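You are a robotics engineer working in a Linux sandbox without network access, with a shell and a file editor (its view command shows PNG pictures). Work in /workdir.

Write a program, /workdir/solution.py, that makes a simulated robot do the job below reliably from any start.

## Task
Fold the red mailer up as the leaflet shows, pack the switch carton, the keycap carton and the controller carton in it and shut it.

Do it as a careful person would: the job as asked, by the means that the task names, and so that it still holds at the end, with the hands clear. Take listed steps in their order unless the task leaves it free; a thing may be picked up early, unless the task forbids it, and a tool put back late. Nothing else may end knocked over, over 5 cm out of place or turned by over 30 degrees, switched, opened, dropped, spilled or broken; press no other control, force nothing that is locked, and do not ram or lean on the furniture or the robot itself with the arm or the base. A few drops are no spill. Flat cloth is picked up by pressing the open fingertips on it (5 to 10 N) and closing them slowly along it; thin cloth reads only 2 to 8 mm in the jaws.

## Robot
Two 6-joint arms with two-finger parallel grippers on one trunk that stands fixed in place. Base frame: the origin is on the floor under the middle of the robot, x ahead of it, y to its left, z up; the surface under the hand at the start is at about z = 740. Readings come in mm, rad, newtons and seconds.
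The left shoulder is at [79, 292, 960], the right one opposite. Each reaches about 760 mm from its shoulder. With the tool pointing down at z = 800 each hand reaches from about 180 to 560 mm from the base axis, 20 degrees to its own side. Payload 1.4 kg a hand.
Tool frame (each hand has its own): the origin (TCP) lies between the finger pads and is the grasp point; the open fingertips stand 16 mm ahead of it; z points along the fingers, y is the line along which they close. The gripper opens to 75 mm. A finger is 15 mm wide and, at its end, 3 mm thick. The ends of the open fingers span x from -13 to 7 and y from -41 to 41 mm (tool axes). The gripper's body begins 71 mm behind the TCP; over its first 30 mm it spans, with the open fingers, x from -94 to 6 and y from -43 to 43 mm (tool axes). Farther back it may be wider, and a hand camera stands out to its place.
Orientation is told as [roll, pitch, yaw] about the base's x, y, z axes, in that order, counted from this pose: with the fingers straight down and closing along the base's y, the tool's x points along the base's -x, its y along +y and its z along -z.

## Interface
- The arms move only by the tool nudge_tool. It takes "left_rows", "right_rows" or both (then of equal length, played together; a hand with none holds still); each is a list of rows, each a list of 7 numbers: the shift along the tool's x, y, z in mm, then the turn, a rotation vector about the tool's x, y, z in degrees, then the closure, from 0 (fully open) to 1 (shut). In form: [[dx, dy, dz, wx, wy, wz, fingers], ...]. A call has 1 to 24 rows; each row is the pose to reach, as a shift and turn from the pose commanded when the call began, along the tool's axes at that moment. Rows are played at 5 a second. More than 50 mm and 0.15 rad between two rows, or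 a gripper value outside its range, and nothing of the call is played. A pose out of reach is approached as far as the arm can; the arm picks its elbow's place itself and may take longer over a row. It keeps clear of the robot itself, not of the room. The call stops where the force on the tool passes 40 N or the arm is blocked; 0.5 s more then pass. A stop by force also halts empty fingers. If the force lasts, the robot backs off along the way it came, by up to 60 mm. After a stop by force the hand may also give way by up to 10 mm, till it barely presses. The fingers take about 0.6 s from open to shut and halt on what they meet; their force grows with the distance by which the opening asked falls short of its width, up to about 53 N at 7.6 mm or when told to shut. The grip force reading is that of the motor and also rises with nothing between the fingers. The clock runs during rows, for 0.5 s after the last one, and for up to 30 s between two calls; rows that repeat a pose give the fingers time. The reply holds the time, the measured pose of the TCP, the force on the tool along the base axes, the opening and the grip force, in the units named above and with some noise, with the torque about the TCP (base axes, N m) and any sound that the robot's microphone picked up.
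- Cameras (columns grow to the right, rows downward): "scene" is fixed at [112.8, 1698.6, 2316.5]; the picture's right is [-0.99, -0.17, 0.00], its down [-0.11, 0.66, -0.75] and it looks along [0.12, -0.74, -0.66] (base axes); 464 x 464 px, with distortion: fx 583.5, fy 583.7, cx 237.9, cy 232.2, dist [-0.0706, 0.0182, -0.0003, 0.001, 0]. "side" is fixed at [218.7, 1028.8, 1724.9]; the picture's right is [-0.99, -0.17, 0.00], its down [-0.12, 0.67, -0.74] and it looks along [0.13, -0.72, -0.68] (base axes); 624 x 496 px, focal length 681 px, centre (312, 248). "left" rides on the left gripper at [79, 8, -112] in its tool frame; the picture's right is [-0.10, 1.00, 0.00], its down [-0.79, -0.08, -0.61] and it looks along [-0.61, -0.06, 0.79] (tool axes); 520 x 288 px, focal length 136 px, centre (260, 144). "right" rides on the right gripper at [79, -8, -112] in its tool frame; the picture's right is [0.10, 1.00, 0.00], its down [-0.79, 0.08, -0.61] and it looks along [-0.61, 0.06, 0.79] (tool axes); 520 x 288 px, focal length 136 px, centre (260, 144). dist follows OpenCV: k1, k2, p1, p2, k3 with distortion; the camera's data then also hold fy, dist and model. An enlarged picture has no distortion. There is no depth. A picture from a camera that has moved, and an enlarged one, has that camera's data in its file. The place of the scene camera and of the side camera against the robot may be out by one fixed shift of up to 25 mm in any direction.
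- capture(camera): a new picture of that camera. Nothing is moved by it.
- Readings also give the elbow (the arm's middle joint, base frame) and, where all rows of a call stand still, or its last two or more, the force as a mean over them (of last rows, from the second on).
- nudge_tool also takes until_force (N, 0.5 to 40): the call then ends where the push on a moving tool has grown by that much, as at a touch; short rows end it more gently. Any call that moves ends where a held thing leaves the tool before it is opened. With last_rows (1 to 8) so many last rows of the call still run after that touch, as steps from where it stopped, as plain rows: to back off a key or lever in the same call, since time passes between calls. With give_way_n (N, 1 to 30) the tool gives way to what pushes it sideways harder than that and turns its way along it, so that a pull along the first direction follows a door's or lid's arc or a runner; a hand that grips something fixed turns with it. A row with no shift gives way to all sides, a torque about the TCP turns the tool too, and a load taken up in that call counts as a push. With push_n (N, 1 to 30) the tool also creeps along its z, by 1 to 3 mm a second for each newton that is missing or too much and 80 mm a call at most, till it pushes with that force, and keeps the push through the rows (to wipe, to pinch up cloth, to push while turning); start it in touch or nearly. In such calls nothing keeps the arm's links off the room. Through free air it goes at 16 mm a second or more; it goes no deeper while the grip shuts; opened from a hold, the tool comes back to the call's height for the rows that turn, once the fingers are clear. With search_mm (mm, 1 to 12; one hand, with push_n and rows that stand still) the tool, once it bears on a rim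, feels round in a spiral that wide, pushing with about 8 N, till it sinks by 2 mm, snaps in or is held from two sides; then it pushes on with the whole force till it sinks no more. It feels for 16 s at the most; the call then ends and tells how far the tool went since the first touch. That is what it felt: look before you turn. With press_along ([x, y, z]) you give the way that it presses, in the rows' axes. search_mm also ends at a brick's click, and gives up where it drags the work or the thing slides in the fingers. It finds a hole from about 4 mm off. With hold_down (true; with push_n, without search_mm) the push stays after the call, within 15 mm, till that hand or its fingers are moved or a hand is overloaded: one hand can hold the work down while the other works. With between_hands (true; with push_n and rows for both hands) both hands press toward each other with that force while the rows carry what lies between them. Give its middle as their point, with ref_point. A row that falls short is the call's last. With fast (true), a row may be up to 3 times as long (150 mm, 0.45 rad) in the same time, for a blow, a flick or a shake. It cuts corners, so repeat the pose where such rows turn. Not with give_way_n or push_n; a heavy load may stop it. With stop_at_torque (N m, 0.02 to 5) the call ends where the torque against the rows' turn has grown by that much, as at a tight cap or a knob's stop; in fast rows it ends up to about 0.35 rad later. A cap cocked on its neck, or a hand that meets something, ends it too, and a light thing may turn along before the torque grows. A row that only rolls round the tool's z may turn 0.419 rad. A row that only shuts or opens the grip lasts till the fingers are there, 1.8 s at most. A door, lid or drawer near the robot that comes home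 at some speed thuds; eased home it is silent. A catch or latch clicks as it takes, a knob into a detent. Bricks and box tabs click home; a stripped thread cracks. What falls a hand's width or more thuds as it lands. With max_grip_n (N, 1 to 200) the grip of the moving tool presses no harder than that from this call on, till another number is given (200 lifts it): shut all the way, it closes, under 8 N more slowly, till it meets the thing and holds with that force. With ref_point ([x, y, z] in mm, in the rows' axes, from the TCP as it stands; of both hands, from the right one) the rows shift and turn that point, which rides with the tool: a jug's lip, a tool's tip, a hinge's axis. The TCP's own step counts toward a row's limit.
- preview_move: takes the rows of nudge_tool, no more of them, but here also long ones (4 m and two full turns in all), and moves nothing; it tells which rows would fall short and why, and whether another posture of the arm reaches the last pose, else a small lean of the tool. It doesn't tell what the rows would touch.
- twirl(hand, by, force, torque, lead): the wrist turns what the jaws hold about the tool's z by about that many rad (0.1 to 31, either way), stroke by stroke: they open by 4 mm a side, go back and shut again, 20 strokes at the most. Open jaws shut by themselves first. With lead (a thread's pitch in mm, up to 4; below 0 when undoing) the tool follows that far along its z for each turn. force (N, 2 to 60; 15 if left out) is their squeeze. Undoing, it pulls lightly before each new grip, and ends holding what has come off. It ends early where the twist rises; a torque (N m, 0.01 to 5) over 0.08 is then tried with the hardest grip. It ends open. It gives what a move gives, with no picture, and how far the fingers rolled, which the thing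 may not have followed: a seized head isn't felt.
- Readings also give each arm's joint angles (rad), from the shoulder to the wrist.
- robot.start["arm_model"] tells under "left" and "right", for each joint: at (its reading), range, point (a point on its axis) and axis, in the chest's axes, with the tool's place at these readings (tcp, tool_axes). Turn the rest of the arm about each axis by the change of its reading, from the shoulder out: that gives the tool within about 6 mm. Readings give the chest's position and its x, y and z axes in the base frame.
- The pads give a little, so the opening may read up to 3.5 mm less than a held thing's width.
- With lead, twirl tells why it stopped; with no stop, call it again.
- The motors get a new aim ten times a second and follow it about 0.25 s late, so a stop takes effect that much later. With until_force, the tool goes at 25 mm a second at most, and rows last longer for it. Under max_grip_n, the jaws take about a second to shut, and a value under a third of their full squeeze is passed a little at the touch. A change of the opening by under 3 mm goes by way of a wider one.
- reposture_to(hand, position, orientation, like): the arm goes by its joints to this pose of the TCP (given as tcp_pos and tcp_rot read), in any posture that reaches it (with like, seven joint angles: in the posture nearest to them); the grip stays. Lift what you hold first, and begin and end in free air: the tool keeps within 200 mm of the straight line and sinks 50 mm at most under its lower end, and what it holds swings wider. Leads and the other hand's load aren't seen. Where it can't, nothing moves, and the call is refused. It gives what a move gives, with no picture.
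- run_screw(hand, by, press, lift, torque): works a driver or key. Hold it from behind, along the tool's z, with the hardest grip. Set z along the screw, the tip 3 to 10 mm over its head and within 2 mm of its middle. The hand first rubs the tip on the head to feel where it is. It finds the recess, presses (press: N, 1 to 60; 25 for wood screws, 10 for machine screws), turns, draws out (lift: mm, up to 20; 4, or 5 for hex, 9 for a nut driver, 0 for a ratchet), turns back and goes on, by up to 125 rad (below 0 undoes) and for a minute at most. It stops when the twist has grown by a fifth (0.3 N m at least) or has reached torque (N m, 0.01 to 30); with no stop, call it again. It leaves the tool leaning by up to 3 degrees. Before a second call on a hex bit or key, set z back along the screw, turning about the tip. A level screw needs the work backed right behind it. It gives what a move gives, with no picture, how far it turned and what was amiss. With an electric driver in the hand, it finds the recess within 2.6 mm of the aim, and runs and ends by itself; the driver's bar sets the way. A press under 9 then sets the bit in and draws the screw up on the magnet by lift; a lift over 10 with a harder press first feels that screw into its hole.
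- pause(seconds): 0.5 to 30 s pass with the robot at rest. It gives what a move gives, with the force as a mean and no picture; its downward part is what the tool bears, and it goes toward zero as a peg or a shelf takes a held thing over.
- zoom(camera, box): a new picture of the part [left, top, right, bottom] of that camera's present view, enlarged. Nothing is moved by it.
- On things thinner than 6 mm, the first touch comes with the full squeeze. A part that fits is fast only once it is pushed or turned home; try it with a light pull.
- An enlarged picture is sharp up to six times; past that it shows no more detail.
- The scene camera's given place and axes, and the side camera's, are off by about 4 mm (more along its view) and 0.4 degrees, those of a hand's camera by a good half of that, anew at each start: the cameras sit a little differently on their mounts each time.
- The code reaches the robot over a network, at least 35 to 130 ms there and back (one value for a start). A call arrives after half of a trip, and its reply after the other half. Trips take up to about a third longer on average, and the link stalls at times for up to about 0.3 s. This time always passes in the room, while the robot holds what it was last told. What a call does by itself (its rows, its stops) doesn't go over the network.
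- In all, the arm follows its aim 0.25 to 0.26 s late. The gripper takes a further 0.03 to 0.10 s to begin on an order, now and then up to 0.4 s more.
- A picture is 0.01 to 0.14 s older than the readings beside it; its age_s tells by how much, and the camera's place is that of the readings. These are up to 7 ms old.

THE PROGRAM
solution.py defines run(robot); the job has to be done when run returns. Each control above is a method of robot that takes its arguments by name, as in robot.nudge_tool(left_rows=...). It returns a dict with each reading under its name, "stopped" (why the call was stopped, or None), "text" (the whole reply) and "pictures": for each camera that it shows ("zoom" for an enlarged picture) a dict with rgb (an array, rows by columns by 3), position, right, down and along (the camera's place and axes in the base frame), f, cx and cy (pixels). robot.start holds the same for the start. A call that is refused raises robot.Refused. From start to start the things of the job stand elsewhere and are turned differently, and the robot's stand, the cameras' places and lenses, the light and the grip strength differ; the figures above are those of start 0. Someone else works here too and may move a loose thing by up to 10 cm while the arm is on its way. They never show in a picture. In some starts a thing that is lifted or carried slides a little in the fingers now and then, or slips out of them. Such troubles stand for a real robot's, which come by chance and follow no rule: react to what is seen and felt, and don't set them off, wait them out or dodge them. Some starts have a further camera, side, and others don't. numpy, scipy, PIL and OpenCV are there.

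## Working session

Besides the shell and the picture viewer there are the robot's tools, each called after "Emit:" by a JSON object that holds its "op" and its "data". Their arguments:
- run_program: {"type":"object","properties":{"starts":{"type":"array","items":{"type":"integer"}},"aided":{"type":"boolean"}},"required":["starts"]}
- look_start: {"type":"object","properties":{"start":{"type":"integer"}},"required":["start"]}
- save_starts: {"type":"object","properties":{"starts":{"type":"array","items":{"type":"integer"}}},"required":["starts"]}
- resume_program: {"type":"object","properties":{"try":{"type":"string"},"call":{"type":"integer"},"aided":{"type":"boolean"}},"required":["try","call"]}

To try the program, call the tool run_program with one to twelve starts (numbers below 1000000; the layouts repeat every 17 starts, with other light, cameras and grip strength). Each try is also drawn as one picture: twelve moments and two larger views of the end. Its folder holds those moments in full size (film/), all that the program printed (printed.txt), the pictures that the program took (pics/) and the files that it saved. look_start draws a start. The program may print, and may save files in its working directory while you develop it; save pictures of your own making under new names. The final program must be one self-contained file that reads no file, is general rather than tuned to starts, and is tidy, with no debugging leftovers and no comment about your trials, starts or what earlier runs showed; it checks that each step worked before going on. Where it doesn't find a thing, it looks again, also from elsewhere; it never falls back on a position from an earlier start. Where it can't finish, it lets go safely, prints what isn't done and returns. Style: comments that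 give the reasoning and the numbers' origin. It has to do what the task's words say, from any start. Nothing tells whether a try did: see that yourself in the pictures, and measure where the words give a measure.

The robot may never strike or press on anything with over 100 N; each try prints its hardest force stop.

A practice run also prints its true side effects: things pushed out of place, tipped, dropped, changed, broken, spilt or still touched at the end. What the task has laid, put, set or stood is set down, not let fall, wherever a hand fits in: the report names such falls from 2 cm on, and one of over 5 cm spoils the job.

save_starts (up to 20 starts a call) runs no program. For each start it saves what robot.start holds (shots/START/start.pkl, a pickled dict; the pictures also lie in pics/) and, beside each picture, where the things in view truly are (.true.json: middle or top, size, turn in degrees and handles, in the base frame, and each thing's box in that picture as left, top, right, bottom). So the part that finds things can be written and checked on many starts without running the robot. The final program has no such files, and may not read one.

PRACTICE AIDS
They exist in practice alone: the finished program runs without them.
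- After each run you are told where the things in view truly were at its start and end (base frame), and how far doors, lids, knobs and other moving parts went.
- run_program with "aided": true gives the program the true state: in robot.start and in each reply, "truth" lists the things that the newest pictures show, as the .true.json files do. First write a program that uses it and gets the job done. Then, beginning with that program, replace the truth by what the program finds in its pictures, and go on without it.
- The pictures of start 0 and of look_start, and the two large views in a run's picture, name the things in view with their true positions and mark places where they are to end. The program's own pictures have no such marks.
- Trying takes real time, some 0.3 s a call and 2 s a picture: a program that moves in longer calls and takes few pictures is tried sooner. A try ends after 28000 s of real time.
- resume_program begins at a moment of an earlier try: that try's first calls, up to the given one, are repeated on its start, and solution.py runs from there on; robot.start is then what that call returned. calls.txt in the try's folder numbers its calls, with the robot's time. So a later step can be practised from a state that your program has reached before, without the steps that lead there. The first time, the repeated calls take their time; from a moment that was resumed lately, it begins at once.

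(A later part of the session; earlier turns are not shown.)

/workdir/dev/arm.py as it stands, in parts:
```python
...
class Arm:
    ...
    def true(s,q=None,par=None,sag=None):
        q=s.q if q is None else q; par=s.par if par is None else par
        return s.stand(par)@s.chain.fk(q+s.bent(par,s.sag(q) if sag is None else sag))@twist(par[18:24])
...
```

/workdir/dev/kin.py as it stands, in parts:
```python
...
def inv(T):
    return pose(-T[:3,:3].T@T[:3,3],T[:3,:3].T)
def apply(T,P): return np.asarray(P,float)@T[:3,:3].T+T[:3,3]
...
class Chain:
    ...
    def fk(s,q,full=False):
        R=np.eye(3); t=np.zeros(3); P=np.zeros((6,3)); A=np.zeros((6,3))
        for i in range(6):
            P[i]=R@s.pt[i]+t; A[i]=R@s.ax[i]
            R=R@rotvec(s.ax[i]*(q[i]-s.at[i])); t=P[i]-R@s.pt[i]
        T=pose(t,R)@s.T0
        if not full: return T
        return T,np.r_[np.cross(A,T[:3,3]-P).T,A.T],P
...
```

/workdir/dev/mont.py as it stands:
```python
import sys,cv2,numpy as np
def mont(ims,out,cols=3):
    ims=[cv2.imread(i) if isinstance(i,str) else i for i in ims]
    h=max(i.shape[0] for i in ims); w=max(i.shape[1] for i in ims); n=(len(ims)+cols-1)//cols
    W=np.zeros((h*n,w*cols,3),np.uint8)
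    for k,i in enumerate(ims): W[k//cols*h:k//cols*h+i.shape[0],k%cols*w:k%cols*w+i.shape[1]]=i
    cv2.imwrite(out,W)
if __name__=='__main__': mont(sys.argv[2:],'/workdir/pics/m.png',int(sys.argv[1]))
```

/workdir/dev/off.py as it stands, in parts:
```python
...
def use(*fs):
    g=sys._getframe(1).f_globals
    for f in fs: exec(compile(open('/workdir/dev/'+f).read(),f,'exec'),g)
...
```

```bash
cd /workdir/dev; cat kin.py model.py arm.py
```

```text
import numpy as np, cv2, pickle, time
from scipy.spatial.transform import Rotation as Rot
R_DOWN = np.diag([-1., 1., -1.])
def rotvec(v): return cv2.Rodrigues(np.asarray(v, float))[0]
def logrot(R): return Rot.from_matrix(R).as_rotvec()
def rx(d): return rotvec([np.radians(d),0,0])
def ry(d): return rotvec([0,np.radians(d),0])
def rz(d): return rotvec([0,0,np.radians(d)])
def unit(v):
    v=np.asarray(v,float); return v/np.linalg.norm(v)
def pose(p=(0,0,0),R=np.eye(3)):
    T=np.eye(4); T[:3,:3]=R; T[:3,3]=p; return T
def inv(T):
    return pose(-T[:3,:3].T@T[:3,3],T[:3,:3].T)
def apply(T,P): return np.asarray(P,float)@T[:3,:3].T+T[:3,3]
def from_rpy(r): return Rot.from_euler('xyz',r).as_matrix()@R_DOWN
def to_rpy(R): return Rot.from_matrix(R@R_DOWN).as_euler('xyz')
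def blend(A,B,s):
    return pose(A[:3,3]*(1-s)+B[:3,3]*s, A[:3,:3]@rotvec(s*logrot(A[:3,:3].T@B[:3,:3])))
def axes(z,y):
    z=unit(z); y=unit(np.asarray(y,float)-z*np.dot(y,z)); return np.c_[np.cross(y,z),y,z]
JOINTS=[0,1,3,4,5,6]
class Chain:
    def __init__(s,m,chest):
        s.at=np.array(m['at'])[JOINTS]; s.rng=np.array(m['range'])[JOINTS]
        s.pt=np.array(m['point'])[JOINTS]+chest; s.ax=np.array([unit(a) for a in np.array(m['axis'])[JOINTS]])
        s.T0=pose(np.array(m['tcp'])+chest,Rot.from_matrix(np.array(m['tool_axes']).T).as_matrix())
    def fk(s,q,full=False):
        R=np.eye(3); t=np.zeros(3); P=np.zeros((6,3)); A=np.zeros((6,3))
        for i in range(6):
            P[i]=R@s.pt[i]+t; A[i]=R@s.ax[i]
            R=R@rotvec(s.ax[i]*(q[i]-s.at[i])); t=P[i]-R@s.pt[i]
        T=pose(t,R)@s.T0
        if not full: return T
        return T,np.r_[np.cross(A,T[:3,3]-P).T,A.T],P
    def ik(s,T,q=None,margin=0.0,n=40):
        q=np.array(s.at if q is None else q,float); W=np.array([1,1,1,200,200,200.])
        for _ in range(n):
            F,J,_p=s.fk(q,True)
            e=np.r_[T[:3,3]-F[:3,3],logrot(T[:3,:3]@F[:3,:3].T)]*W
            if np.linalg.norm(e)<.05: break
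            J=J*W[:,None]
            d=np.linalg.solve(J.T@J+25*np.eye(6),J.T@e)
            q=np.clip(q+d*min(1,.4/np.abs(d).max()),s.rng[:,0]+margin,s.rng[:,1]-margin)
        return q,np.linalg.norm(e)
CARD=3.0
def mirrored(half): return half+[(-u,v) for u,v in half[::-1]]
def flipped(pts,su,sv=1):
    out=[(u*su,v*sv) for u,v in pts]; return out if su*sv>0 else out[::-1]
EAR=[(90,55),(133,55),(137.4,59.3),(137.4,91.7),(112.8,105.9),(90,107.4)]
PANELS={'base':(None,None,None,mirrored([(93,-51.5),(93,51.5)])),
 'front':('base',(0,-51.5),(0,-1),mirrored([(0,-98.6),(5.6,-100),(9.6,-104),(11,-109.4),(90,-109.4),(90,-51.5)])),
 'back':('base',(0,51.5),(0,1),mirrored([(90,51.5),(90,110)])),
 'lid':('back',(0,110),(0,1),mirrored([(82.3,110),(82.3,209.6)])),
 'tuck':('lid',(0,209.6),(0,1),mirrored([(77.3,209.6),(77.3,240),(75.6,248.3),(70.8,255.3),(63.8,259.9),(55.5,261.6)]))}
for _s,_u in(('R',1),('L',-1)):
    PANELS['outer'+_s]=('base',(93*_u,0),(_u,0),flipped([(93,-51.5),(99,-53),(151.3,-53),(151.3,53),(99,53),(93,51.5)],_u))
    PANELS['top'+_s]=('outer'+_s,(151.3*_u,0),(_u,0),flipped([(151.3,-48.9),(158.1,-48.7),(158.1,48.7),(151.3,48.9)],_u))
    PANELS['inner'+_s]=('top'+_s,(158.1*_u,0),(_u,0),flipped([(158.1,-48.7),(214,-45.5),(214,45.5),(158.1,48.7)],_u))
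    PANELS['fear'+_s]=('front',(90*_u,0),(_u,0),flipped(EAR,_u,-1))
    PANELS['bear'+_s]=('back',(90*_u,0),(_u,0),flipped(EAR,_u))
    PANELS['wing'+_s]=('lid',(82.3*_u,0),(_u,0),flipped([(82.3,113.4),(90.4,114.2),(97.5,117.3),(104.9,122.4),(115,132.1),(123,142.5),(131,155),(131,186),(82.3,203.2)],_u))
def panel_poses(angles):
    out={}
    for n,(par,at,d,_) in PANELS.items():
        if par is None: out[n]=np.eye(4); continue
        R=rotvec(np.array([d[1],-d[0],0])*np.radians(angles.get(n,0.))); p=np.array([*at,CARD/2])
        out[n]=out[par]@pose(p-R@p,R)
    return out
def flat_outline(step=3.):
    polys=[np.array(p[3],'f4') for p in PANELS.values()]; P=[];N=[]
    for pl in polys:
        for a,b in zip(pl,np.roll(pl,-1,0)):
            L=np.linalg.norm(b-a)
            if L<3: continue
            t=(b-a)/L; nrm=np.array([t[1],-t[0]]); k=max(1,int(L/step))
            for i in range(k):
                p=a+t*L*(i+.5)/k
                if all(cv2.pointPolygonTest(o,tuple(map(float,p+nrm*d)),False)<0 for o in polys for d in(1,3,5,7)):
                    P.append([*p,CARD]);N.append([*nrm,0])
    return np.array(P),np.array(N)
OUT_P,OUT_N=flat_outline()
def cam_pose(pic): return pose(pic['position'],Rot.from_matrix(np.c_[pic['right'],pic['down'],pic['along']]).as_matrix())
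def project(pic,X):
    z=np.maximum(X[...,2],1e-3); x=X[...,0]/z; y=X[...,1]/z
    if 'dist' in pic:
        k1,k2,p1,p2,k3=pic['dist']; r=np.minimum(x*x+y*y,1.5); k=1+r*(k1+r*(k2+r*k3))
        x,y=x*k+2*p1*x*y+p2*(r+2*x*x),y*k+p1*(r+2*y*y)+2*p2*x*y
    return np.stack([x*pic['f']+pic['cx']-.5,y*pic.get('fy',pic['f'])+pic['cy']-.5],-1)
def sample(img,xy):
    return cv2.remap(img,xy[...,0].astype('f4'),xy[...,1].astype('f4'),cv2.INTER_LINEAR,borderMode=cv2.BORDER_CONSTANT,borderValue=0)
def fit_flat(pic,T,reach=(30,30,20,12,8,5,3,2,2,2)):
    """T: blank in camera"""
    rgb=pic['rgb'].astype('f4'); H,W=rgb.shape[:2]
    red=rgb[...,0]-rgb[...,1]; lum=rgb[...,1]
    isred=(red>.35*rgb[...,0])&(red>15)&(rgb[...,2]>.6*lum); top=np.median(red[isred]) if isred.any() else 50; gr=np.median(lum[isred])
    for w in reach:
        X=apply(T,OUT_P); xy=project(pic,X); t=np.cross(OUT_N,[0,0,1])
        tt=project(pic,apply(T,OUT_P+t))-xy; nn=project(pic,apply(T,OUT_P+OUT_N))-xy
        n=np.c_[tt[:,1],-tt[:,0]]; n/=np.linalg.norm(n,axis=1)[:,None]+1e-9; n*=np.sign((n*nn).sum(1))[:,None]
        ok=(X[:,2]>20)&(xy[:,0]>3)&(xy[:,0]<W-4)&(xy[:,1]>3)&(xy[:,1]<H-4)
        s=np.arange(-w-6,w+8.1,.5); L=xy[:,None]+s[None,:,None]*n[:,None]
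        a=sample(red,L); l=sample(lum,L)
        k=np.arange(12,len(s)-16)
        gdt=a[:,k-2]+a[:,k-1]-a[:,k+1]-a[:,k+2]
        good=(a[:,k-6]>.6*top)&(a[:,k+6]<.45*top)&(np.maximum(l[:,k+8],l[:,k+15])>gr*1.15)
        sc=np.where(good,gdt,0)*(1-.5*np.abs(s[k])/w); j=sc.argmax(1); I=np.arange(len(j))
        ok&=sc[I,j]>.25*top
        jj=np.clip(j[:,None]+np.arange(-3,4),0,len(k)-1); gw=np.maximum(gdt[I[:,None],jj]-.3*gdt[I,j][:,None],0)
        d=(gw*s[k][jj]).sum(1)/(gw.sum(1)+1e-9)
        if ok.sum()<20: return T,0,99
        X=X[ok];n=n[ok];d=d[ok]; c=X.mean(0)
        g3=np.c_[n*pic['f']/X[:,2:],-(n*X[:,:2]).sum(1)*pic['f']/X[:,2]**2]
        J=np.c_[g3,np.cross(X-c,g3)]; x=np.zeros(6); pr=np.diag([1,1,1,200**2,200**2,200**2])*(.002*w*w)
        for sg in(w,w/2,w/4,w/6):
            wt=1/(1+((d-J@x)/sg)**2); x=np.linalg.solve(J.T@(J*wt[:,None])+pr,J.T@(wt*d))
        R=rotvec(x[3:]); T=pose(c+x[:3]-R@c,R)@T
    return T,int(ok.sum()),float(np.median(np.abs(d-J@x)))
import base64
HANDS=('left','right'); TABLE=740.
TIP=np.array([1.,0,16]); APEX=np.array([7.3,38.6,13.])
STICK=np.array([.003,.0065,.005,.004,.004,.004])
SPRING=np.array([80,80,80,10,10,10.])
LASH_TORQUE=np.array([1,1,1,.05,.03,.01])
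PAR_MEAN=np.r_[np.zeros(6),[0,.001,0,.006,.006,0],[0,0,0,.001,.001,.001],np.zeros(12)]
PAR_SIGMA=np.r_[np.radians([.5,.7,.7,1.4,1.4,1.4]),[.0005,.001,.001,.004,.004,.003],[.001]*6,[.7]*3,np.radians([.25]*3),[2.]*3,np.radians([.7,.7,.2])]
def log(*a):
    with open('log.txt','a') as f: print(*[np.round(x,1).tolist() if isinstance(x,np.ndarray) else (round(float(x),2) if isinstance(x,float) else x) for x in a],file=f)
def rec(**k):
    with open('rec.pkl','ab') as f: pickle.dump(k,f)
def twist(x): return pose(x[:3],rotvec(x[3:]))
def gap(A,B): return np.r_[A[:3,3]-B[:3,3],logrot(A[:3,:3]@B[:3,:3].T)]
def tip_pose(p,R): return pose(np.asarray(p,float)-R@TIP,R)
class Stop(Exception): pass
class Arm:
    def __init__(s,name,start):
        s.name=name; s.chain=Chain(start['arm_model'][name],np.array(start['chest position']))
        s.cmd=pose(start[name+'_tcp_pos'],from_rpy(start[name+'_tcp_rot'])); s.aim=s.cmd; s.grip=0.
        s.q=s.chain.at.copy(); s.qaim=s.q.copy(); s.side=np.zeros(6); s.trim=np.zeros(6); s.push=np.zeros(3); s.qcmd=s.q.copy()
        s.cam=inv(s.cmd)@cam_pose(start['pictures'][name]); s.par=PAR_MEAN.copy()
    def sag(s,q):
        F,J,P=s.chain.fk(q,True); com=[(P[1]+P[2])/2,(P[2]+P[3])/2,P[4],(P[5]*2+F[:3,3])/3]
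        return np.array([sum(m*np.cross(c-P[i],[0,0,-.00981])@J[3:,i] for c,m,f in zip(com,(1.5,1,.8,.9),(1,2,3,5)) if f>=i) for i in range(6)])
    def bent(s,par,sag): return par[:6]+par[6:12]*sag+par[12:18]*np.tanh(sag/LASH_TORQUE)
    def stand(s,par): return pose(s.chain.pt[0])@twist(par[24:])@pose(-s.chain.pt[0])
    def true(s,q=None,par=None,sag=None):
        q=s.q if q is None else q; par=s.par if par is None else par
        return s.stand(par)@s.chain.fk(q+s.bent(par,s.sag(q) if sag is None else sag))@twist(par[18:24])
    def joints(s,T,q,margin=0.):
        qt,e=s.chain.ik(inv(s.stand(s.par))@T@inv(twist(s.par[18:24])),q+s.par[:6],margin)
        return qt-s.bent(s.par,s.sag(qt)),e
    def give(s,q):
        F,J,_=s.chain.fk(q,True); return (J[:3]+np.cross(J[3:].T,F[:3,:3]@TIP).T).T/1000/SPRING[:,None]
    def command(s,T,F):
        q,e=s.joints(T,s.qaim)
        if e>2: log('  unreachable',s.name,e,q,T[:3,3]); raise Stop('unreachable')
        qc=q+s.give(q)@F
        s.side=np.clip(s.side+(q-s.qaim)/.004,-1,1); s.qaim=q; s.aim=T; s.push=F; s.qcmd=qc+STICK*s.side+s.trim
        return s.chain.fk(s.qcmd)
    def felt(s):
        w=np.array([.2,.2,.2,1,1,1])*SPRING/10
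        return np.linalg.lstsq(s.give(s.q)*w[:,None],(s.qcmd-s.q-STICK*s.side)*w,rcond=None)[0]
    def tip(s): return apply(s.true(),TIP)
class Rig:
    def __init__(s,robot,state=None):
        s.robot=robot; s.truth={}; s.calls=0; s.views=[]
        if state: s.__dict__.update(state)
        else: s.arm={h:Arm(h,robot.start) for h in HANDS}; s.fixed={c:p for c,p in robot.start['pictures'].items() if c not in HANDS}
        s.note(robot.start)
    def save(s,name):
        st={k:v for k,v in s.__dict__.items() if k not in('robot','r')}
        st['arm']={h:{k:(v.__dict__ if k=='chain' else v) for k,v in a.__dict__.items()} for h,a in s.arm.items()}
        st['fixed']={c:{**p,'rgb':np.zeros(p['rgb'].shape[:2]+(0,))} for c,p in s.fixed.items()}
        pickle.dump(st,open('st_%s.pkl'%name,'wb')); log('== saved',name,'call',s.calls,'t',s.r['t'])
    def call(s,name,**k):
        s.calls+=1; return s.note(getattr(s.robot,name)(**k))
    def note(s,r):
        for e in r.get('truth',[]): s.truth[e['name'].replace('red mailer ','')]=e
        s.fresh=[e['name'].replace('red mailer ','') for e in r.get('truth',[])]
        if 'left_tcp_pos' in r:
            s.r=r
            for h,a in s.arm.items(): a.q=np.array(r[h+'_joint angles'])[JOINTS]
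        return r
    def angles(s):
        m=s.truth['red mailer']
        return ' '.join('%s=%d'%(SHORT.get(k,k),s.truth[k]['now']) for k in sorted(s.fresh) if 'now' in s.truth[k] and abs(s.truth[k]['now'])>.5)+' | %d %d %d y%d t%s'%(*m['centre'],m['yaw'],m.get('tilt'))
    def play(s,paths,grips={},**kw):
        n=max(len(p) for p in paths.values())
        for first in range(0,n,24):
            args={}
            for h,p in paths.items():
                a=s.arm[h]; I=inv(a.cmd); a.grip=grips.get(h,a.grip); rows=[]
                for i in range(first,min(n,first+24)):
                    a.cmd=a.command(*p[min(i,len(p)-1)]); D=I@a.cmd
                    rows.append([*map(float,D[:3,3]),*map(float,np.degrees(logrot(D[:3,:3]))),float(a.grip)])
                args[h+'_rows']=rows
            r=s.call('nudge_tool',**args,**kw)
            rec(kind='move',aim={h:a.aim for h,a in s.arm.items()},true={h:a.true() for h,a in s.arm.items()},r={k:v for k,v in r.items() if k not in('pictures','text')})
            extra=[l for l in r['text'].split('\n') if not l.startswith(('left_','right_','chest','t:','stops so far')) and 'joints allow' not in l]
            if r['stopped'] or extra: log('  !!',r['stopped'],extra)
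            if r['stopped']: s.resync(); raise Stop(r['stopped'])
            if 'out of reach' in r['text']: raise Stop('short')
        return r
    def resync(s):
        for h,a in s.arm.items():
            a.cmd=pose(s.r[h+'_tcp_pos'],from_rpy(s.r[h+'_tcp_rot'])); a.qaim=a.q.copy(); a.qcmd=a.q.copy(); a.aim=a.true(); a.push=np.zeros(3); a.side=np.zeros(6)
    def line(s,h,*Ts,mm=35,rad=.11):
        out=[]; A,F=s.arm[h].aim,s.arm[h].push
        for B in Ts:
            B,G=B if isinstance(B,tuple) else (B,np.zeros(3)); G=np.asarray(G,float); dF=np.linalg.norm(G-F)
            d=gap(A,B); n=int(max(1,np.ceil(np.linalg.norm(d[:3])/mm+dF/4),np.ceil(np.linalg.norm(d[3:])/rad+dF/5)))
            out+=[(blend(A,B,k),F+(G-F)*k) for k in np.arange(1,n+1)/n]; A,F=B,G
        return out
    def go(s,h,*Ts,grip=None,mm=35,**kw):
        return s.play({h:s.line(h,*Ts,mm=mm)},{} if grip is None else {h:grip},**kw)
    def both(s,L,R,mm=35,grips={}):
        return s.play({'left':s.line('left',*L,mm=mm),'right':s.line('right',*R,mm=mm)},grips)
    def err(s,h): return s.arm[h].tip()-apply(s.arm[h].aim,TIP)
    def force(s,h): return np.array(s.r[h+'_force'])
    def snap(s,cam): return s.call('capture',camera=cam)['pictures'][cam]
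    def zoom(s,cam,box): return s.call('zoom',camera=cam,box=[float(b) for b in box])['pictures']['zoom']
    def zoom_at(s,cam,P,half):
        pic=s.fixed[cam]; X=apply(inv(cam_pose(pic)),P); x,y=project(pic,X); w=half/X[2]*pic['f']; H,W=pic['rgb'].shape[:2]
        return s.zoom(cam,[max(0,x-w),max(0,y-w),min(W,x+w),min(H,y+w)])
    def at(s,u,v,z=0): return apply(s.B,[u,v,z])
SHORT={'front wall':'front','back wall':'back','tuck flap':'tuck'}
for _w,_s in(('left','L'),('right','R')):
    for _a,_b in(('outer wall','outer'),('wall top','top'),('inner wall','inner'),('front ear','fear'),('back ear','bear'),('lid wing','wing')): SHORT[_w+' '+_a]=_b+_s
def restore(robot):
    st=pickle.loads(base64.b64decode(STATE))
    for h,d in st['arm'].items():
        a=Arm.__new__(Arm); a.push=np.zeros(3); a.qcmd=d['q']; a.__dict__.update(d); a.chain=Chain.__new__(Chain); a.chain.__dict__.update(d['chain']); st['arm'][h]=a
    return Rig(robot,st)
def find_tips(g,h):
    a=g.arm[h]; pic=g.zoom(h,[205,105,315,165]); R=cv2.GaussianBlur(pic['rgb'][...,0].astype('f4'),(0,0),1)
    seen=[]; I=inv(a.cam)
    for sg in(-1,1):
        x,y=project(pic,apply(I,APEX*[1,sg,1])).astype(int); x0,y0=max(0,x-45),max(0,y-45)
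        w=R[y0:y+60,x0:x+45]; dark=w<(np.median(w[:12])+np.percentile(w[-30:],15))/2
        n,lab,stats,_=cv2.connectedComponentsWithStats(dark.astype('u1')); k=1+stats[1:,4].argmax(); ys,xs=np.nonzero(lab==k)
        top=ys<=ys.min()+3; seen.append([xs[top].mean()+x0,ys.min()+y0-.5])
    from scipy.optimize import least_squares
    o=least_squares(lambda d:(project(pic,apply(I,APEX*np.array([[1,-1,1],[1,1,1]])+d))-seen).ravel(),np.zeros(3))
    log('tips',h,o.x,o.fun); a.cam=pose(-o.x)@a.cam
def solve_calibration(g):
    from scipy.optimize import least_squares
    B0=g.B; n=len(PAR_MEAN)
    def unpack(x): return {'left':PAR_MEAN+x[:n]*PAR_SIGMA,'right':PAR_MEAN+x[n:2*n]*PAR_SIGMA},B0@pose([*x[-3:-1],0],rz(x[-1]))
    def res(x):
        par,B=unpack(x); out=[x[:-3]]
        for h,q,sag,T in g.views:
            out.append(gap(g.arm[h].true(q,par[h],sag),B@T@inv(g.arm[h].cam))*[2,2,2,500,500,500])
        return np.concatenate(out)
    o=least_squares(res,np.zeros(2*n+3),max_nfev=4); par,g.B=unpack(o.x)
    for h in HANDS: g.arm[h].par=par[h]; g.arm[h].aim=g.arm[h].true(g.arm[h].qaim)
    log('calib',o.fun[2*n:].reshape(-1,6).std(0),g.B[:3,3],np.degrees(logrot(g.B[:3,:3]))[2]); rec(kind='calib',x=o.x)
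def view(g,h):
    a=g.arm[h]; pic=g.snap(h); T,n,res=fit_flat(pic,inv(a.true()@a.cam)@g.B)
    if n>100 and res<.2: g.views.append((h,a.q.copy(),a.sag(a.q),inv(T)))
    else: log('bad view',h,n,res)
    return inv(T)@inv(a.cam)
def calibrate(g):
    c=g.B[:3,3]
    for h,sg in(('right',-1),('left',1)):
        o='left' if h=='right' else 'right'
        g.go(o,pose([300,-330*sg,900],R_DOWN))
        for k,(dx,dy,z,yaw,pitch,roll) in enumerate([(40,40,110,20,0,0),(0,0,70,80,-15,0),(-40,20,80,70,0,-25),(30,90,70,40,-30,10),(100,140,70,0,0,25),(100,50,90,-15,-15,-20),(80,40,70,60,-25,15)]):
            T=pose(c+[dx,dy*sg,z],rz(-sg*yaw)@ry(pitch)@rx(-sg*roll)@R_DOWN); g.go(h,T,T)
            if k==0: find_tips(g,h)
            view(g,h)
    solve_calibration(g)
```

```bash
cd /workdir/dev; cat fit.py x.py tail.py e13.py off.py
```

```text
def rim_points(step=4.):
    out=[]
    for k,(par,at,d,poly) in enumerate(PANELS.values()):
        pl=np.array(poly,float)
        for a,b in zip(pl,np.roll(pl,-1,0)):
            L=np.linalg.norm(b-a); t=(b-a)/(L+1e-9); n=int(L/step)
            out+=[[k,*(a+t*L*(i+.5)/n),t[1],-t[0]] for i in range(n)]
    out=np.array(out); z=np.zeros((len(out),1))
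    return out[:,0].astype(int),np.c_[out[:,1:3],z],np.c_[out[:,3:],z]
RIM_K,RIM_P,RIM_N=rim_points()
NAMES=list(PANELS)
def carried(name):
    """Panels that a crease moves."""
    return [name]+[m for n,p in PANELS.items() if p[0]==name for m in carried(n)]
MOVED={n:np.isin(RIM_K,[NAMES.index(m) for m in carried(n)]) for n in NAMES}
def facing(T):
    """Panel pose in a camera, shifted to the face that the camera sees."""
    return T@pose([0,0,CARD*(inv(T)[2,3]>CARD/2)])
def draw(pic,T,angles):
    mask=np.zeros(pic['rgb'].shape[:2],'u1')
    for n,P in panel_poses(angles).items():
        X=apply(facing(T@P),np.c_[PANELS[n][3],np.zeros(len(PANELS[n][3]))])
        if X[:,2].min()>10: cv2.fillPoly(mask,[np.round(project(pic,X)*16).astype('i4')],1,shift=4)
    return cv2.morphologyEx(mask,cv2.MORPH_CLOSE,np.ones((3,3),'u1'))
def colours(pic):
    """Per pixel: is it card, is it plainly something else (lit and not red)."""
    if 'card' not in pic:
        R,G,B=cv2.GaussianBlur(pic['rgb'].astype('f4'),(0,0),.6).transpose(2,0,1)
        pic['card']=(R-G>.38*R)&(R-G>10)&(B>.6*G)&(B<1.6*G+5)
        pic['green']=np.median(G[pic['card']]) if pic['card'].any() else 40
        pic['other']=(R-G<.25*R)&(G>1.15*pic['green'])
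    return pic['card'],pic['other']
def edge_offsets(pic,T,angles,reach):
    """Silhouette points of the model (camera frame), their picture normals and how far off the seen edge lies."""
    card,other=colours(pic); H,W=card.shape
    F=np.array([facing(T@P) for P in panel_poses(angles).values()])[RIM_K]
    turn=lambda V:np.einsum('nij,nj->ni',F[:,:3,:3],V)
    X=turn(RIM_P)+F[:,:3,3]; xy=project(pic,X)
    t=project(pic,X+turn(np.cross(RIM_N,[0,0,1])))-xy; out=project(pic,X+turn(RIM_N))-xy
    n=np.c_[t[:,1],-t[:,0]]; n/=np.linalg.norm(n,axis=1)[:,None]+1e-9; n*=np.sign((n*out).sum(1))[:,None]
    m=sample(draw(pic,T,angles),xy[:,None]+np.array([-4,-2,2,3.5,5,7])[None,:,None]*n[:,None])
    I=np.nonzero((X[:,2]>20)&(xy>3).all(1)&(xy<[W-4,H-4]).all(1)&m[:,:2].all(1)&~m[:,2:].any(1))[0]
    if len(I)<10: return I[:0],X[:0],n[:0],np.zeros(0),len(I)
    s=np.arange(-reach-6,reach+8.1,.5); L=xy[I,None]+s[None,:,None]*n[I,None]
    rgb=pic['rgb'].astype('f4'); a=sample(rgb[...,0]-rgb[...,1],L); c=sample(card.astype('f4'),L)>.5; o=sample(other.astype('f4'),L)>.5
    k=np.arange(12,len(s)-16); drop=a[:,k-2]+a[:,k-1]-a[:,k+1]-a[:,k+2]
    good=c[:,k-5]&~c[:,k+5]&(o[:,k+8]|o[:,k+15])
    score=np.where(good,drop,0)*(1-.5*np.abs(s[k])/reach); j=score.argmax(1); r=np.arange(len(j))
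    jj=np.clip(j[:,None]+np.arange(-3,4),0,len(k)-1); w=np.maximum(drop[r[:,None],jj]-.3*drop[r,j][:,None],0)
    d=(w*s[k][jj]).sum(1)/(w.sum(1)+1e-9); ok=score[r,j]>5
    return I[ok],X[I[ok]],n[I[ok]],d[ok],len(I)
def fit_box(shots,B,angles,free={},reach=(14,10,6,4,3,2,2),cam_sigma=(.7,.003)):
    """shots: (picture, camera pose). free: crease -> how far (degrees) it may be off."""
    angles={**{n:0. for n in free},**angles}; names=list(free); m=3+len(names); cams=[C for _,C in shots]
    sigma=np.r_[50,50,.5,np.radians([free[n] for n in names]),np.tile(np.repeat(cam_sigma,3),len(shots))]; total=np.zeros(len(sigma))
    for w in reach:
        Js=[];ds=[];seen=0; P=panel_poses(angles)
        for i,((pic,_),C) in enumerate(zip(shots,cams)):
            T=inv(C)@B; I,X,n,d,cnt=edge_offsets(pic,T,angles,w); seen+=cnt
            g=np.c_[n*pic['f']/X[:,2:],-(n*X[:,:2]).sum(1)*pic['f']/X[:,2]**2]
            about=lambda A,ax:(np.cross(A[:3,:3]@ax,X-A[:3,3])*g).sum(1)
            J=np.zeros((len(d),len(sigma))); J[:,:2]=g@T[:3,:2]; J[:,2]=about(T,[0,0,1])
            for j,name in enumerate(names):
                _,at,o,_=PANELS[name]; J[:,3+j]=about(T@P[name]@pose([*at,CARD/2]),[o[1],-o[0],0])*MOVED[name][I]
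            J[:,m+6*i:m+6*i+6]=-np.c_[g,np.cross(X,g)]; Js.append(J);ds.append(d)
        J=np.vstack(Js); d=np.concatenate(ds)
        if len(d)<20: return B,angles,dict(n=0,share=0,res=9,sd=sigma[:m])
        x=np.zeros(len(sigma))
        for sg in(w,w/2,w/4,max(.3,w/6)):
            wt=1/(1+((d-J@x)/sg)**2)/(.5*w)**2; A=J.T@(J*wt[:,None])+np.diag(sigma**-2); x=np.linalg.solve(A,J.T@(wt*d)-total/sigma**2)
        total+=x; B=B@pose([*x[:2],0],rotvec([0,0,x[2]]))
        for name,dx in zip(names,x[3:]): angles[name]+=np.degrees(dx)
        cams=[C@twist(x[m+6*i:m+6*i+6]) for i,C in enumerate(cams)]
    e=np.abs(d-J@x); sd=np.sqrt(np.diag(np.linalg.inv(A)))[:m]*np.r_[1,1,[57.3]*(m-2)]
    return B,angles,dict(n=int((e<1).sum()),share=(e<1).sum()/seen,res=float(np.median(e)),sd=sd,cams=cams)
def overlay(pic,C,B,angles,k=2):
    im=cv2.resize(pic['rgb'][...,::-1],None,fx=k,fy=k,interpolation=cv2.INTER_CUBIC)
    for n,P in panel_poses(angles).items():
        X=apply(facing(inv(C)@B@P),np.c_[PANELS[n][3],np.zeros(len(PANELS[n][3]))])
        if X[:,2].min()>10: cv2.polylines(im,[np.round(((project(pic,X)+.5)*k-.5)*16).astype('i4')],True,(0,255,255),1,cv2.LINE_AA,4)
    return im
R0=np.array([[0,-1,0],[-1,0,0],[0,0,-1.]])
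SIDE={'right':1,'left':-1}; OTHER={'right':'left','left':'right'}
def held(lean=0,pitch=0,yaw=0):
    """Right hand's attitude in the box frame. lean: top outward, pitch: top toward the robot, yaw: fin inward."""
    return ry(lean)@rx(pitch)@rz(yaw)@R0
def W(g,h,p,R,F=(0,0,0),pt=TIP):
    M=np.diag([SIDE[h],1,1.]); Y=np.diag([1,SIDE[h],1.]); R=g.B[:3,:3]@M@R@Y
    return pose(apply(g.B,M@np.array(p,float))-R@Y@np.array(pt,float),R),g.B[:3,:3]@M@np.array(F,float)
def loc(g,h): return apply(inv(g.B),g.arm[h].tip())*[SIDE[h],1,1]
def felt(g,h): return g.B[:3,:3].T@g.arm[h].felt()*[SIDE[h],1,1]
def st(g,h,*a): log(*a,loc(g,h),'F',felt(g,h),g.angles())
def go(g,h,*ws,**k): return g.go(h,*[W(g,h,*w) for w in ws],**k)
def both(g,h,a,b,**k):
    P={h:[W(g,h,*w) for w in a],OTHER[h]:[W(g,OTHER[h],*w) for w in b]}
    return g.both(P['left'],P['right'],**k)
def press(p,R,N=22): return [(np.add(p,[0,0,25]),R),(np.add(p,[0,0,5]),R),(p,R,(0,0,-N))]
def look(g,h,free={},tag=''):
    a=g.arm[h]; pic=g.snap(h); C=a.true()@a.cam
    rec(kind='look',pic=dict(pic),C=C,B=g.B,fold=dict(g.fold),truth=dict(g.truth),fresh=g.fresh)
    g.B,g.fold,q=fit_box([(pic,C)],g.B,g.fold,free)
    log('look',tag,g.B[:2,3],np.degrees(logrot(g.B[:3,:3]))[2],{n:round(g.fold[n]) for n in free},q['n'],q['share'],q['res'],'T:',g.angles())
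    if q['n']: cv2.imwrite('look%03d.png'%g.calls,overlay(pic,q['cams'][0],g.B,g.fold))
def peek(g,p=(0,0,40),half=170,cam='side'): g.zoom_at(cam,g.at(*p),half)
def on_panel(g,name,p,**ang): return apply(panel_poses({**g.fold,**ang})[name],p)
_run=run
def run(robot):
    import traceback
    try: _run(robot)
    except Exception as e: log('EXC',repr(e)[:200],[f.lineno for f in traceback.extract_tb(e.__traceback__)])
def run(robot):
    g=restore(robot); g.fold={}
    hold=held(30,0,90); c=(6,0,13); O=np.zeros(3)
    def P(b,R,N,c=c,r=196,T=None):
        lid=np.interp(b,[0,14,25],[0,10,9]); p=on_panel(g,'wingR',(103,r,3),back=b,lid=lid); d=unit((p-[0,51.5,0])*[0,1,1])
        T=np.interp(b,[0,14,25],[0,2,1.5]) if T is None else T; return (p,R,-N*d+T*np.array([0,-d[2],d[1]])+[-.3*N*d[1],0,0],c)
    R=held(8,18,-10)
    both(g,'right',[((105,205,40),R,O,c),((105,205,9),R,O,c),((105,203,3),R,(0,0,-1),c)],press((5,-20,3),hold,18))
    peek(g,(0,120,40),200)
    go(g,'right',((103,196,3),R,(-.5,-2,-1),c),((103,196,3),R,(-1.2,-4.5,-1),c),*[P(b,held(8,max(18,b+14),-10),4.5) for b in (0,1,2,4,6,8,10,12,14,16,18,21,24,27,31,35,39)]); st(g,'right','pass1')
    p=P(39,R,0)[0]; go(g,'right',(p+[5,15,10],held(8,45,-10),O,c),((106,215,60),R,O,c),((105,208,8),R,O,c)); st(g,'right','off')
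    c2=(6,0,2)
    go(g,'right',((103,196,19),R,(-1,-3,0),c2),*[P(b,R,4,c2) for b in(10,14,18,24,30,38,46)]); st(g,'right','46')
    go(g,'right',*[P(b,held(15,10,-10),N,c2) for b,N in((54,3),(62,2),(70,1),(78,0),(86,0),(94,0))]); st(g,'right','94')
    peek(g,(0,50,80),200)
    R=held(15,10,-10)
    go(g,'right',*[P(b,R,0,c2,r,0) for b,r in((80,196),(65,199),(50,204),(35,210))]); st(g,'right','off')
    go(g,'left',((5,-20,40),hold),((142,15,40),held(35,-5)),*press((142,15,3),held(35,-5),18)); st(g,'left','hold')
    g.save('back2')
    go(g,'right',*[P(b,R,N,c2,196,T) for b,N,T in((40,2,.3),(50,2,.5),(60,2,.8),(70,1,1),(80,0,1.2),(90,0,1.5))],*[P(b,held(20,0,0),0,(6,0,15),184) for b in(100,110,120,130,140,144)]); st(g,'right','140')
    peek(g,(0,0,80),200)
    g.call('pause',seconds=20)
    go(g,'right',*[P(b,held(20,0,0),0,(6,0,15),184,0) for b in(130,115,100,85,70,60)]); st(g,'right','off')
    peek(g,(0,0,80),200); g.save('back3')
import sys,glob,os; sys.path.insert(0,'/workdir/dev')
from mont import mont
def use(*fs):
    g=sys._getframe(1).f_globals
    for f in fs: exec(compile(open('/workdir/dev/'+f).read(),f,'exec'),g)
def rundir(n=None):
    return sorted(glob.glob('/workdir/runs/*'))[-1] if n is None else glob.glob('/workdir/runs/%03d_*'%n)[0]
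def recs(n=None):
    import pickle
    out=[]
    with open(rundir(n)+'/rec.pkl','rb') as f:
        while True:
            try: out.append(pickle.load(f))
            except EOFError: return out
```

```bash
cd /workdir/dev; cat m.sh mk.sh mont.py e11.py e12.py; ls ../runs | tail -5; ls ../shots/3 ../shots/3/pics; python3 -c "
import json;d=json.load(open('/workdir/shots/3/pics/000_scene.true.json'));print(json.dumps(d)[:4000])"
```

```text
#!/bin/bash
# m.sh run:state experiment
ST=$1 /workdir/dev/mk.sh kin.py model.py arm.py fit.py x.py $2
#!/bin/bash
# mk.sh files... ; ST=run:name embeds a saved state
cd /workdir/dev; cat "$@" tail.py > ../solution.py
if [ -n "$ST" ]; then f=$(ls /workdir/runs/$(printf %03d ${ST%%:*})_*/st_${ST##*:}.pkl); echo "STATE='$(base64 -w0 $f)'" >> ../solution.py; fi
python3 -m py_compile ../solution.py
import sys,cv2,numpy as np
def mont(ims,out,cols=3):
    ims=[cv2.imread(i) if isinstance(i,str) else i for i in ims]
    h=max(i.shape[0] for i in ims); w=max(i.shape[1] for i in ims); n=(len(ims)+cols-1)//cols
    W=np.zeros((h*n,w*cols,3),np.uint8)
    for k,i in enumerate(ims): W[k//cols*h:k//cols*h+i.shape[0],k%cols*w:k%cols*w+i.shape[1]]=i
    cv2.imwrite(out,W)
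if __name__=='__main__': mont(sys.argv[2:],'/workdir/pics/m.png',int(sys.argv[1]))
def curl(g,th,N,T,Rm,v=18,r=56):
    t=np.radians(th); er=np.array([np.cos(t),0,np.sin(t)]); et=np.array([-np.sin(t),0,np.cos(t)])
    p=np.array([151.3+6.8*np.cos(t/2),v,1.5+6.8*np.sin(t/2)])+r*er-3*et
    return W(g,*p,Rm,-N*er+T*et)
def run(robot):
    g=restore(robot); B=g.B[:3,:3].T
    hl=rx(-25)@R_DOWN
    def Rr(lean,pitch): return B@rx(lean)@ry(pitch)@R_DOWN
    c=(5,0,15.5)
    g.both([W(g,-70,15,30,hl),W(g,-70,15,8,hl),W(g,-70,15,3,hl,(0,0,-22))],[PW(g,(225,18,40),Rr(0,-15),pt=c),PW(g,(222,18,6),Rr(0,-15),pt=c),PW(g,(221,18,0),Rr(0,-15),(0,0,-1),c)])
    g.zoom_at('side',g.at(150,0,30),110)
    g.go('right',PW(g,(216,18,0),Rr(0,-15),(-2,0,-1),c),PW(g,(216,18,0),Rr(0,-15),(-6,0,-1),c),*[PW(g,(216,18,z),Rr(0,-15),(-6,0,0),c) for z in(3,7,12)],PW(g,(215,18,18),Rr(0,22),(-6,0,-.3),c),
      *[PW(g,(215-z*z/120,18,z),Rr(lean,22),(-6,0,-1.2),c) for lean,z in((20,24),(35,30),(45,34),(55,34))]); st(g,'right','lean')
    Rm=rx(55)@ry(22)@R_DOWN
    for t,N in((40,5),(50,3),(60,2)):
        g.go('right',curl(g,t-5,N+.5,1.5,Rm),curl(g,t,N,1.5,Rm)); st(g,'right',t)
    g.zoom_at('side',g.at(180,25,30),60)
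    Rm=rx(55)@R_DOWN
    g.go('right',curl(g,60,0,1.5,Rm,r=40)); st(g,'right','in');g.save('under')
    for top in(60,90,120):
        P=[curl(g,t,0,1.5,Rm,r=40) for t in np.arange(60,top+1,10)]
        g.go('right',*P); st(g,'right','fold',top)
        g.go('right',*P[::-1],curl(g,20,0,0,Rm,r=40)); st(g,'right','  back')
    g.call('pause',seconds=10); st(g,'right','  10s')
    g.call('pause',seconds=30); st(g,'right','  40s')
    g.zoom_at('side',g.at(150,0,30),110); g.save('set')
def run(robot):
    g=restore(robot); B=g.B[:3,:3].T
    g.zoom_at('side',g.at(120,0,30),110)
    def P(a,F=0):
        t=np.radians(a); u,z=polar(48,a,4)
        return W(g,u,10,z,rx(55 if a<100 else 55+(a-100)*.3)@R_DOWN,F*np.array([-np.sin(t),0,np.cos(t)]))
    def way(a0,a1): return [P(a) for a in np.linspace(a0,a1,int(abs(a1-a0)/10)+2)]
    def now(*a): log(*a,g.truth['right outer wall']['now'],g.truth['right wall top']['now'],g.B[:3,:3].T@g.arm['right'].felt())
    g.go('right',*way(60,148)); now('fold')
    g.call('pause',seconds=25); now('held')
    g.go('right',*way(148,55)); now('back')
    for k in range(2):
        g.go('right',*way(55,148)); now('fold')
        g.go('right',*way(148,55)); now('back')
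    g.go('right',*way(55,150),P(155,8)); now('hard')
    g.zoom_at('side',g.at(80,0,30),90)
    g.go('right',*way(148,55)); now('back')
    g.call('pause',seconds=30); now('30s')
    g.save('set')
023_start3
024_start3
025_start3
026_start3
027_start3
../shots/3:
pics
start.pkl

../shots/3/pics:
000_left.json
000_left.png
000_left.true.json
000_right.json
000_right.png
000_right.true.json
000_scene.json
000_scene.png
000_scene.true.json
000_side.json
000_side.png
000_side.true.json
{"time_s": 0.0, "things": [{"name": "red mailer", "centre": [313.0, 25.0, 741.0], "size": [186.0, 103.0, 3.0], "yaw": -89.0, "tilt": 0, "foot_top_z": [740.0, 743.0], "box": [246, 240, 295, 303]}, {"name": "switch carton", "centre": [493.0, 246.0, 749.0], "size": [80.0, 38.0, 19.0], "yaw": -125.0, "tilt": 0, "foot_top_z": [740.0, 759.0], "box": [151, 317, 194, 358]}, {"name": "red mailer inside", "top": [317.0, 25.0, 743.0], "size": [142.0, 76.0], "yaw": -89.0}, {"name": "keycap carton", "centre": [352.0, -318.0, 748.0], "size": [80.0, 40.0, 16.0], "yaw": -103.0, "tilt": 0, "foot_top_z": [740.0, 756.0], "box": [258, 178, 278, 187]}, {"name": "controller carton", "centre": [471.0, -212.0, 748.0], "size": [60.0, 32.0, 16.0], "yaw": -173.0, "tilt": 0, "foot_top_z": [740.0, 756.0], "box": [212, 193, 234, 205]}, {"name": "red mailer right inner wall", "centre": [317.0, -161.0, 741.0], "handles": [[318.0, -182.0, 741.0]], "moves": "turns", "axis": [-1.0, -0.03, 0.0], "pivot": [317.0, -133.0, 741.0], "now": -0.0, "shut_open": [90.0, 0.0], "box": [257, 210, 294, 226]}, {"name": "red mailer right wall top", "centre": [316.0, -130.0, 741.0], "moves": "turns", "axis": [-1.0, -0.03, 0.0], "pivot": [316.0, -126.0, 741.0], "now": -0.0, "shut_open": [90.0, 0.0], "box": [257, 223, 294, 228]}, {"name": "red mailer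 right outer wall", "centre": [316.0, -97.0, 741.0], "moves": "turns", "axis": [-1.0, -0.03, 0.0], "pivot": [315.0, -68.0, 741.0], "now": -0.0, "shut_open": [90.0, 0.0], "box": [253, 224, 295, 243]}, {"name": "red mailer right back ear", "centre": [394.0, -85.0, 741.0], "handles": [[391.0, -102.0, 741.0]], "moves": "turns", "axis": [-1.0, -0.03, 0.0], "pivot": [396.0, -63.0, 741.0], "now": 0.0, "shut_open": [90.0, 0.0], "box": [232, 227, 253, 240]}, {"name": "red mailer right front ear", "centre": [236.0, -89.0, 741.0], "handles": [[241.0, -106.0, 741.0]], "moves": "turns", "axis": [-1.0, -0.03, 0.0], "pivot": [234.0, -67.0, 741.0], "now": -0.0, "shut_open": [90.0, 0.0], "box": [296, 231, 316, 246]}, {"name": "red mailer left front ear", "centre": [231.0, 135.0, 741.0], "handles": [[234.0, 152.0, 741.0]], "moves": "turns", "axis": [1.0, 0.03, 0.0], "pivot": [229.0, 113.0, 741.0], "now": -0.0, "shut_open": [90.0, 0.0], "box": [293, 301, 318, 322]}, {"name": "red mailer front wall", "centre": [232.0, 23.0, 741.0], "moves": "turns", "axis": [-0.03, 1.0, 0.0], "pivot": [261.0, 24.0, 741.0], "now": 0.0, "shut_open": [90.0, 0.0], "box": [292, 244, 319, 305]}, {"name": "red mailer right lid wing", "centre": [475.0, -74.0, 741.0], "handles": [[486.0, -94.0, 741.0]], "moves": "turns", "axis": [-1.0, -0.03, 0.0], "pivot": [472.0, -53.0, 741.0], "now": 0.0, "shut_open": [90.0, 0.0], "box": [195, 225, 229, 241]}, {"name": "red mailer left outer wall", "centre": [309.0, 147.0, 741.0], "moves": "turns", "axis": [1.0, 0.03, 0.0], "pivot": [310.0, 118.0, 741.0], "now": -0.0, "shut_open": [90.0, 0.0], "box": [242, 298, 293, 325]}, {"name": "red mailer left wall top", "centre": [309.0, 180.0, 741.0], "moves": "turns", "axis": [1.0, 0.03, 0.0], "pivot": [309.0, 176.0, 741.0], "now": -0.0,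 "shut_open": [90.0, 0.0], "box": [244, 320, 290, 327]}, {"name": "red mailer left inner wall", "centre": [308.0, 211.0, 741.0], "handles": [[307.0, 232.0, 741.0]], "moves": "turns", "axis": [1.0, 0.03, 0.0], "pivot": [309.0, 183.0, 741.0], "now": -0.0, "shut_open": [90.0, 0.0], "box": [242, 323, 290, 352]}]}
```

View /workdir/start0/pics/000_side.png

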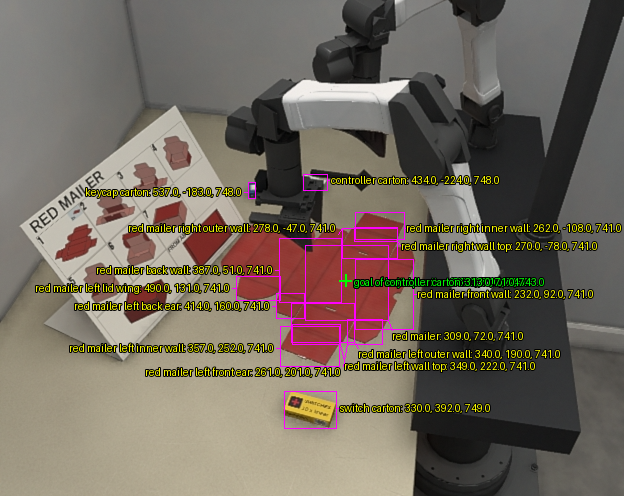

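```bash
cd /workdir/dev; cat > b1.py <<'E'
from off import *
use('kin.py','model.py','arm.py','fit.py','x.py')
np.set_printoptions(precision=2,suppress=True,linewidth=150)
s=pickle.load(open('/workdir/shots/3/start.pkl','rb'))
a=Arm('right',s); F,J,P=a.chain.fk(a.q,True)
print(apply(inv(F),P)); print(J[3:].T@F[:3,:3]); print(np.degrees(a.chain.rng), np.degrees(a.q)); print(P)
E
python3 b1.py; ls ../runs/027_start3 ../runs/027_start3/pics
```

```text
[[ 287.95 -114.98   32.3 ]
 [ 269.24 -108.32   -8.66]
 [ 194.04  -81.01 -260.21]
 [ -43.93    0.39 -240.32]
 [ -81.41   12.74 -166.24]
 [ -44.06   -0.08 -131.02]]
[[ 0.    0.   -1.  ]
 [ 0.32  0.95  0.01]
 [ 0.32  0.95  0.01]
 [ 0.32  0.95  0.01]
 [ 0.95 -0.32 -0.  ]
 [ 0.    0.    1.  ]]
[[-148.  173.]
 [ -88.  118.]
 [   2.  175.]
 [ -88.   88.]
 [   2.  178.]
 [-118.  118.]] [18.97 17.83 90.66 71.7  89.68 18.92]
[[  60.  -300.   919. ]
 [  78.9 -293.5  959.9]
 [ 155.3 -267.2 1211.2]
 [ 393.1 -185.5 1190.5]
 [ 430.2 -172.8 1116.3]
 [ 392.7 -185.5 1081.2]]
../runs/027_start3:
calls.txt
film
film.png
log.txt
pics
printed.txt
rec.pkl
solution.py
st_back2.pkl
st_back3.pkl

../runs/027_start3/pics:
045_zoom.json
045_zoom.png
051_zoom.json
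051_zoom.png
059_zoom.json
059_zoom.png
063_zoom.json
063_zoom.png
```

```bash
cd /workdir; python3 dev/mont.py 2 $(ls runs/027_start3/pics/*zoom.png | tail -4)
```

```text
(no output)
```

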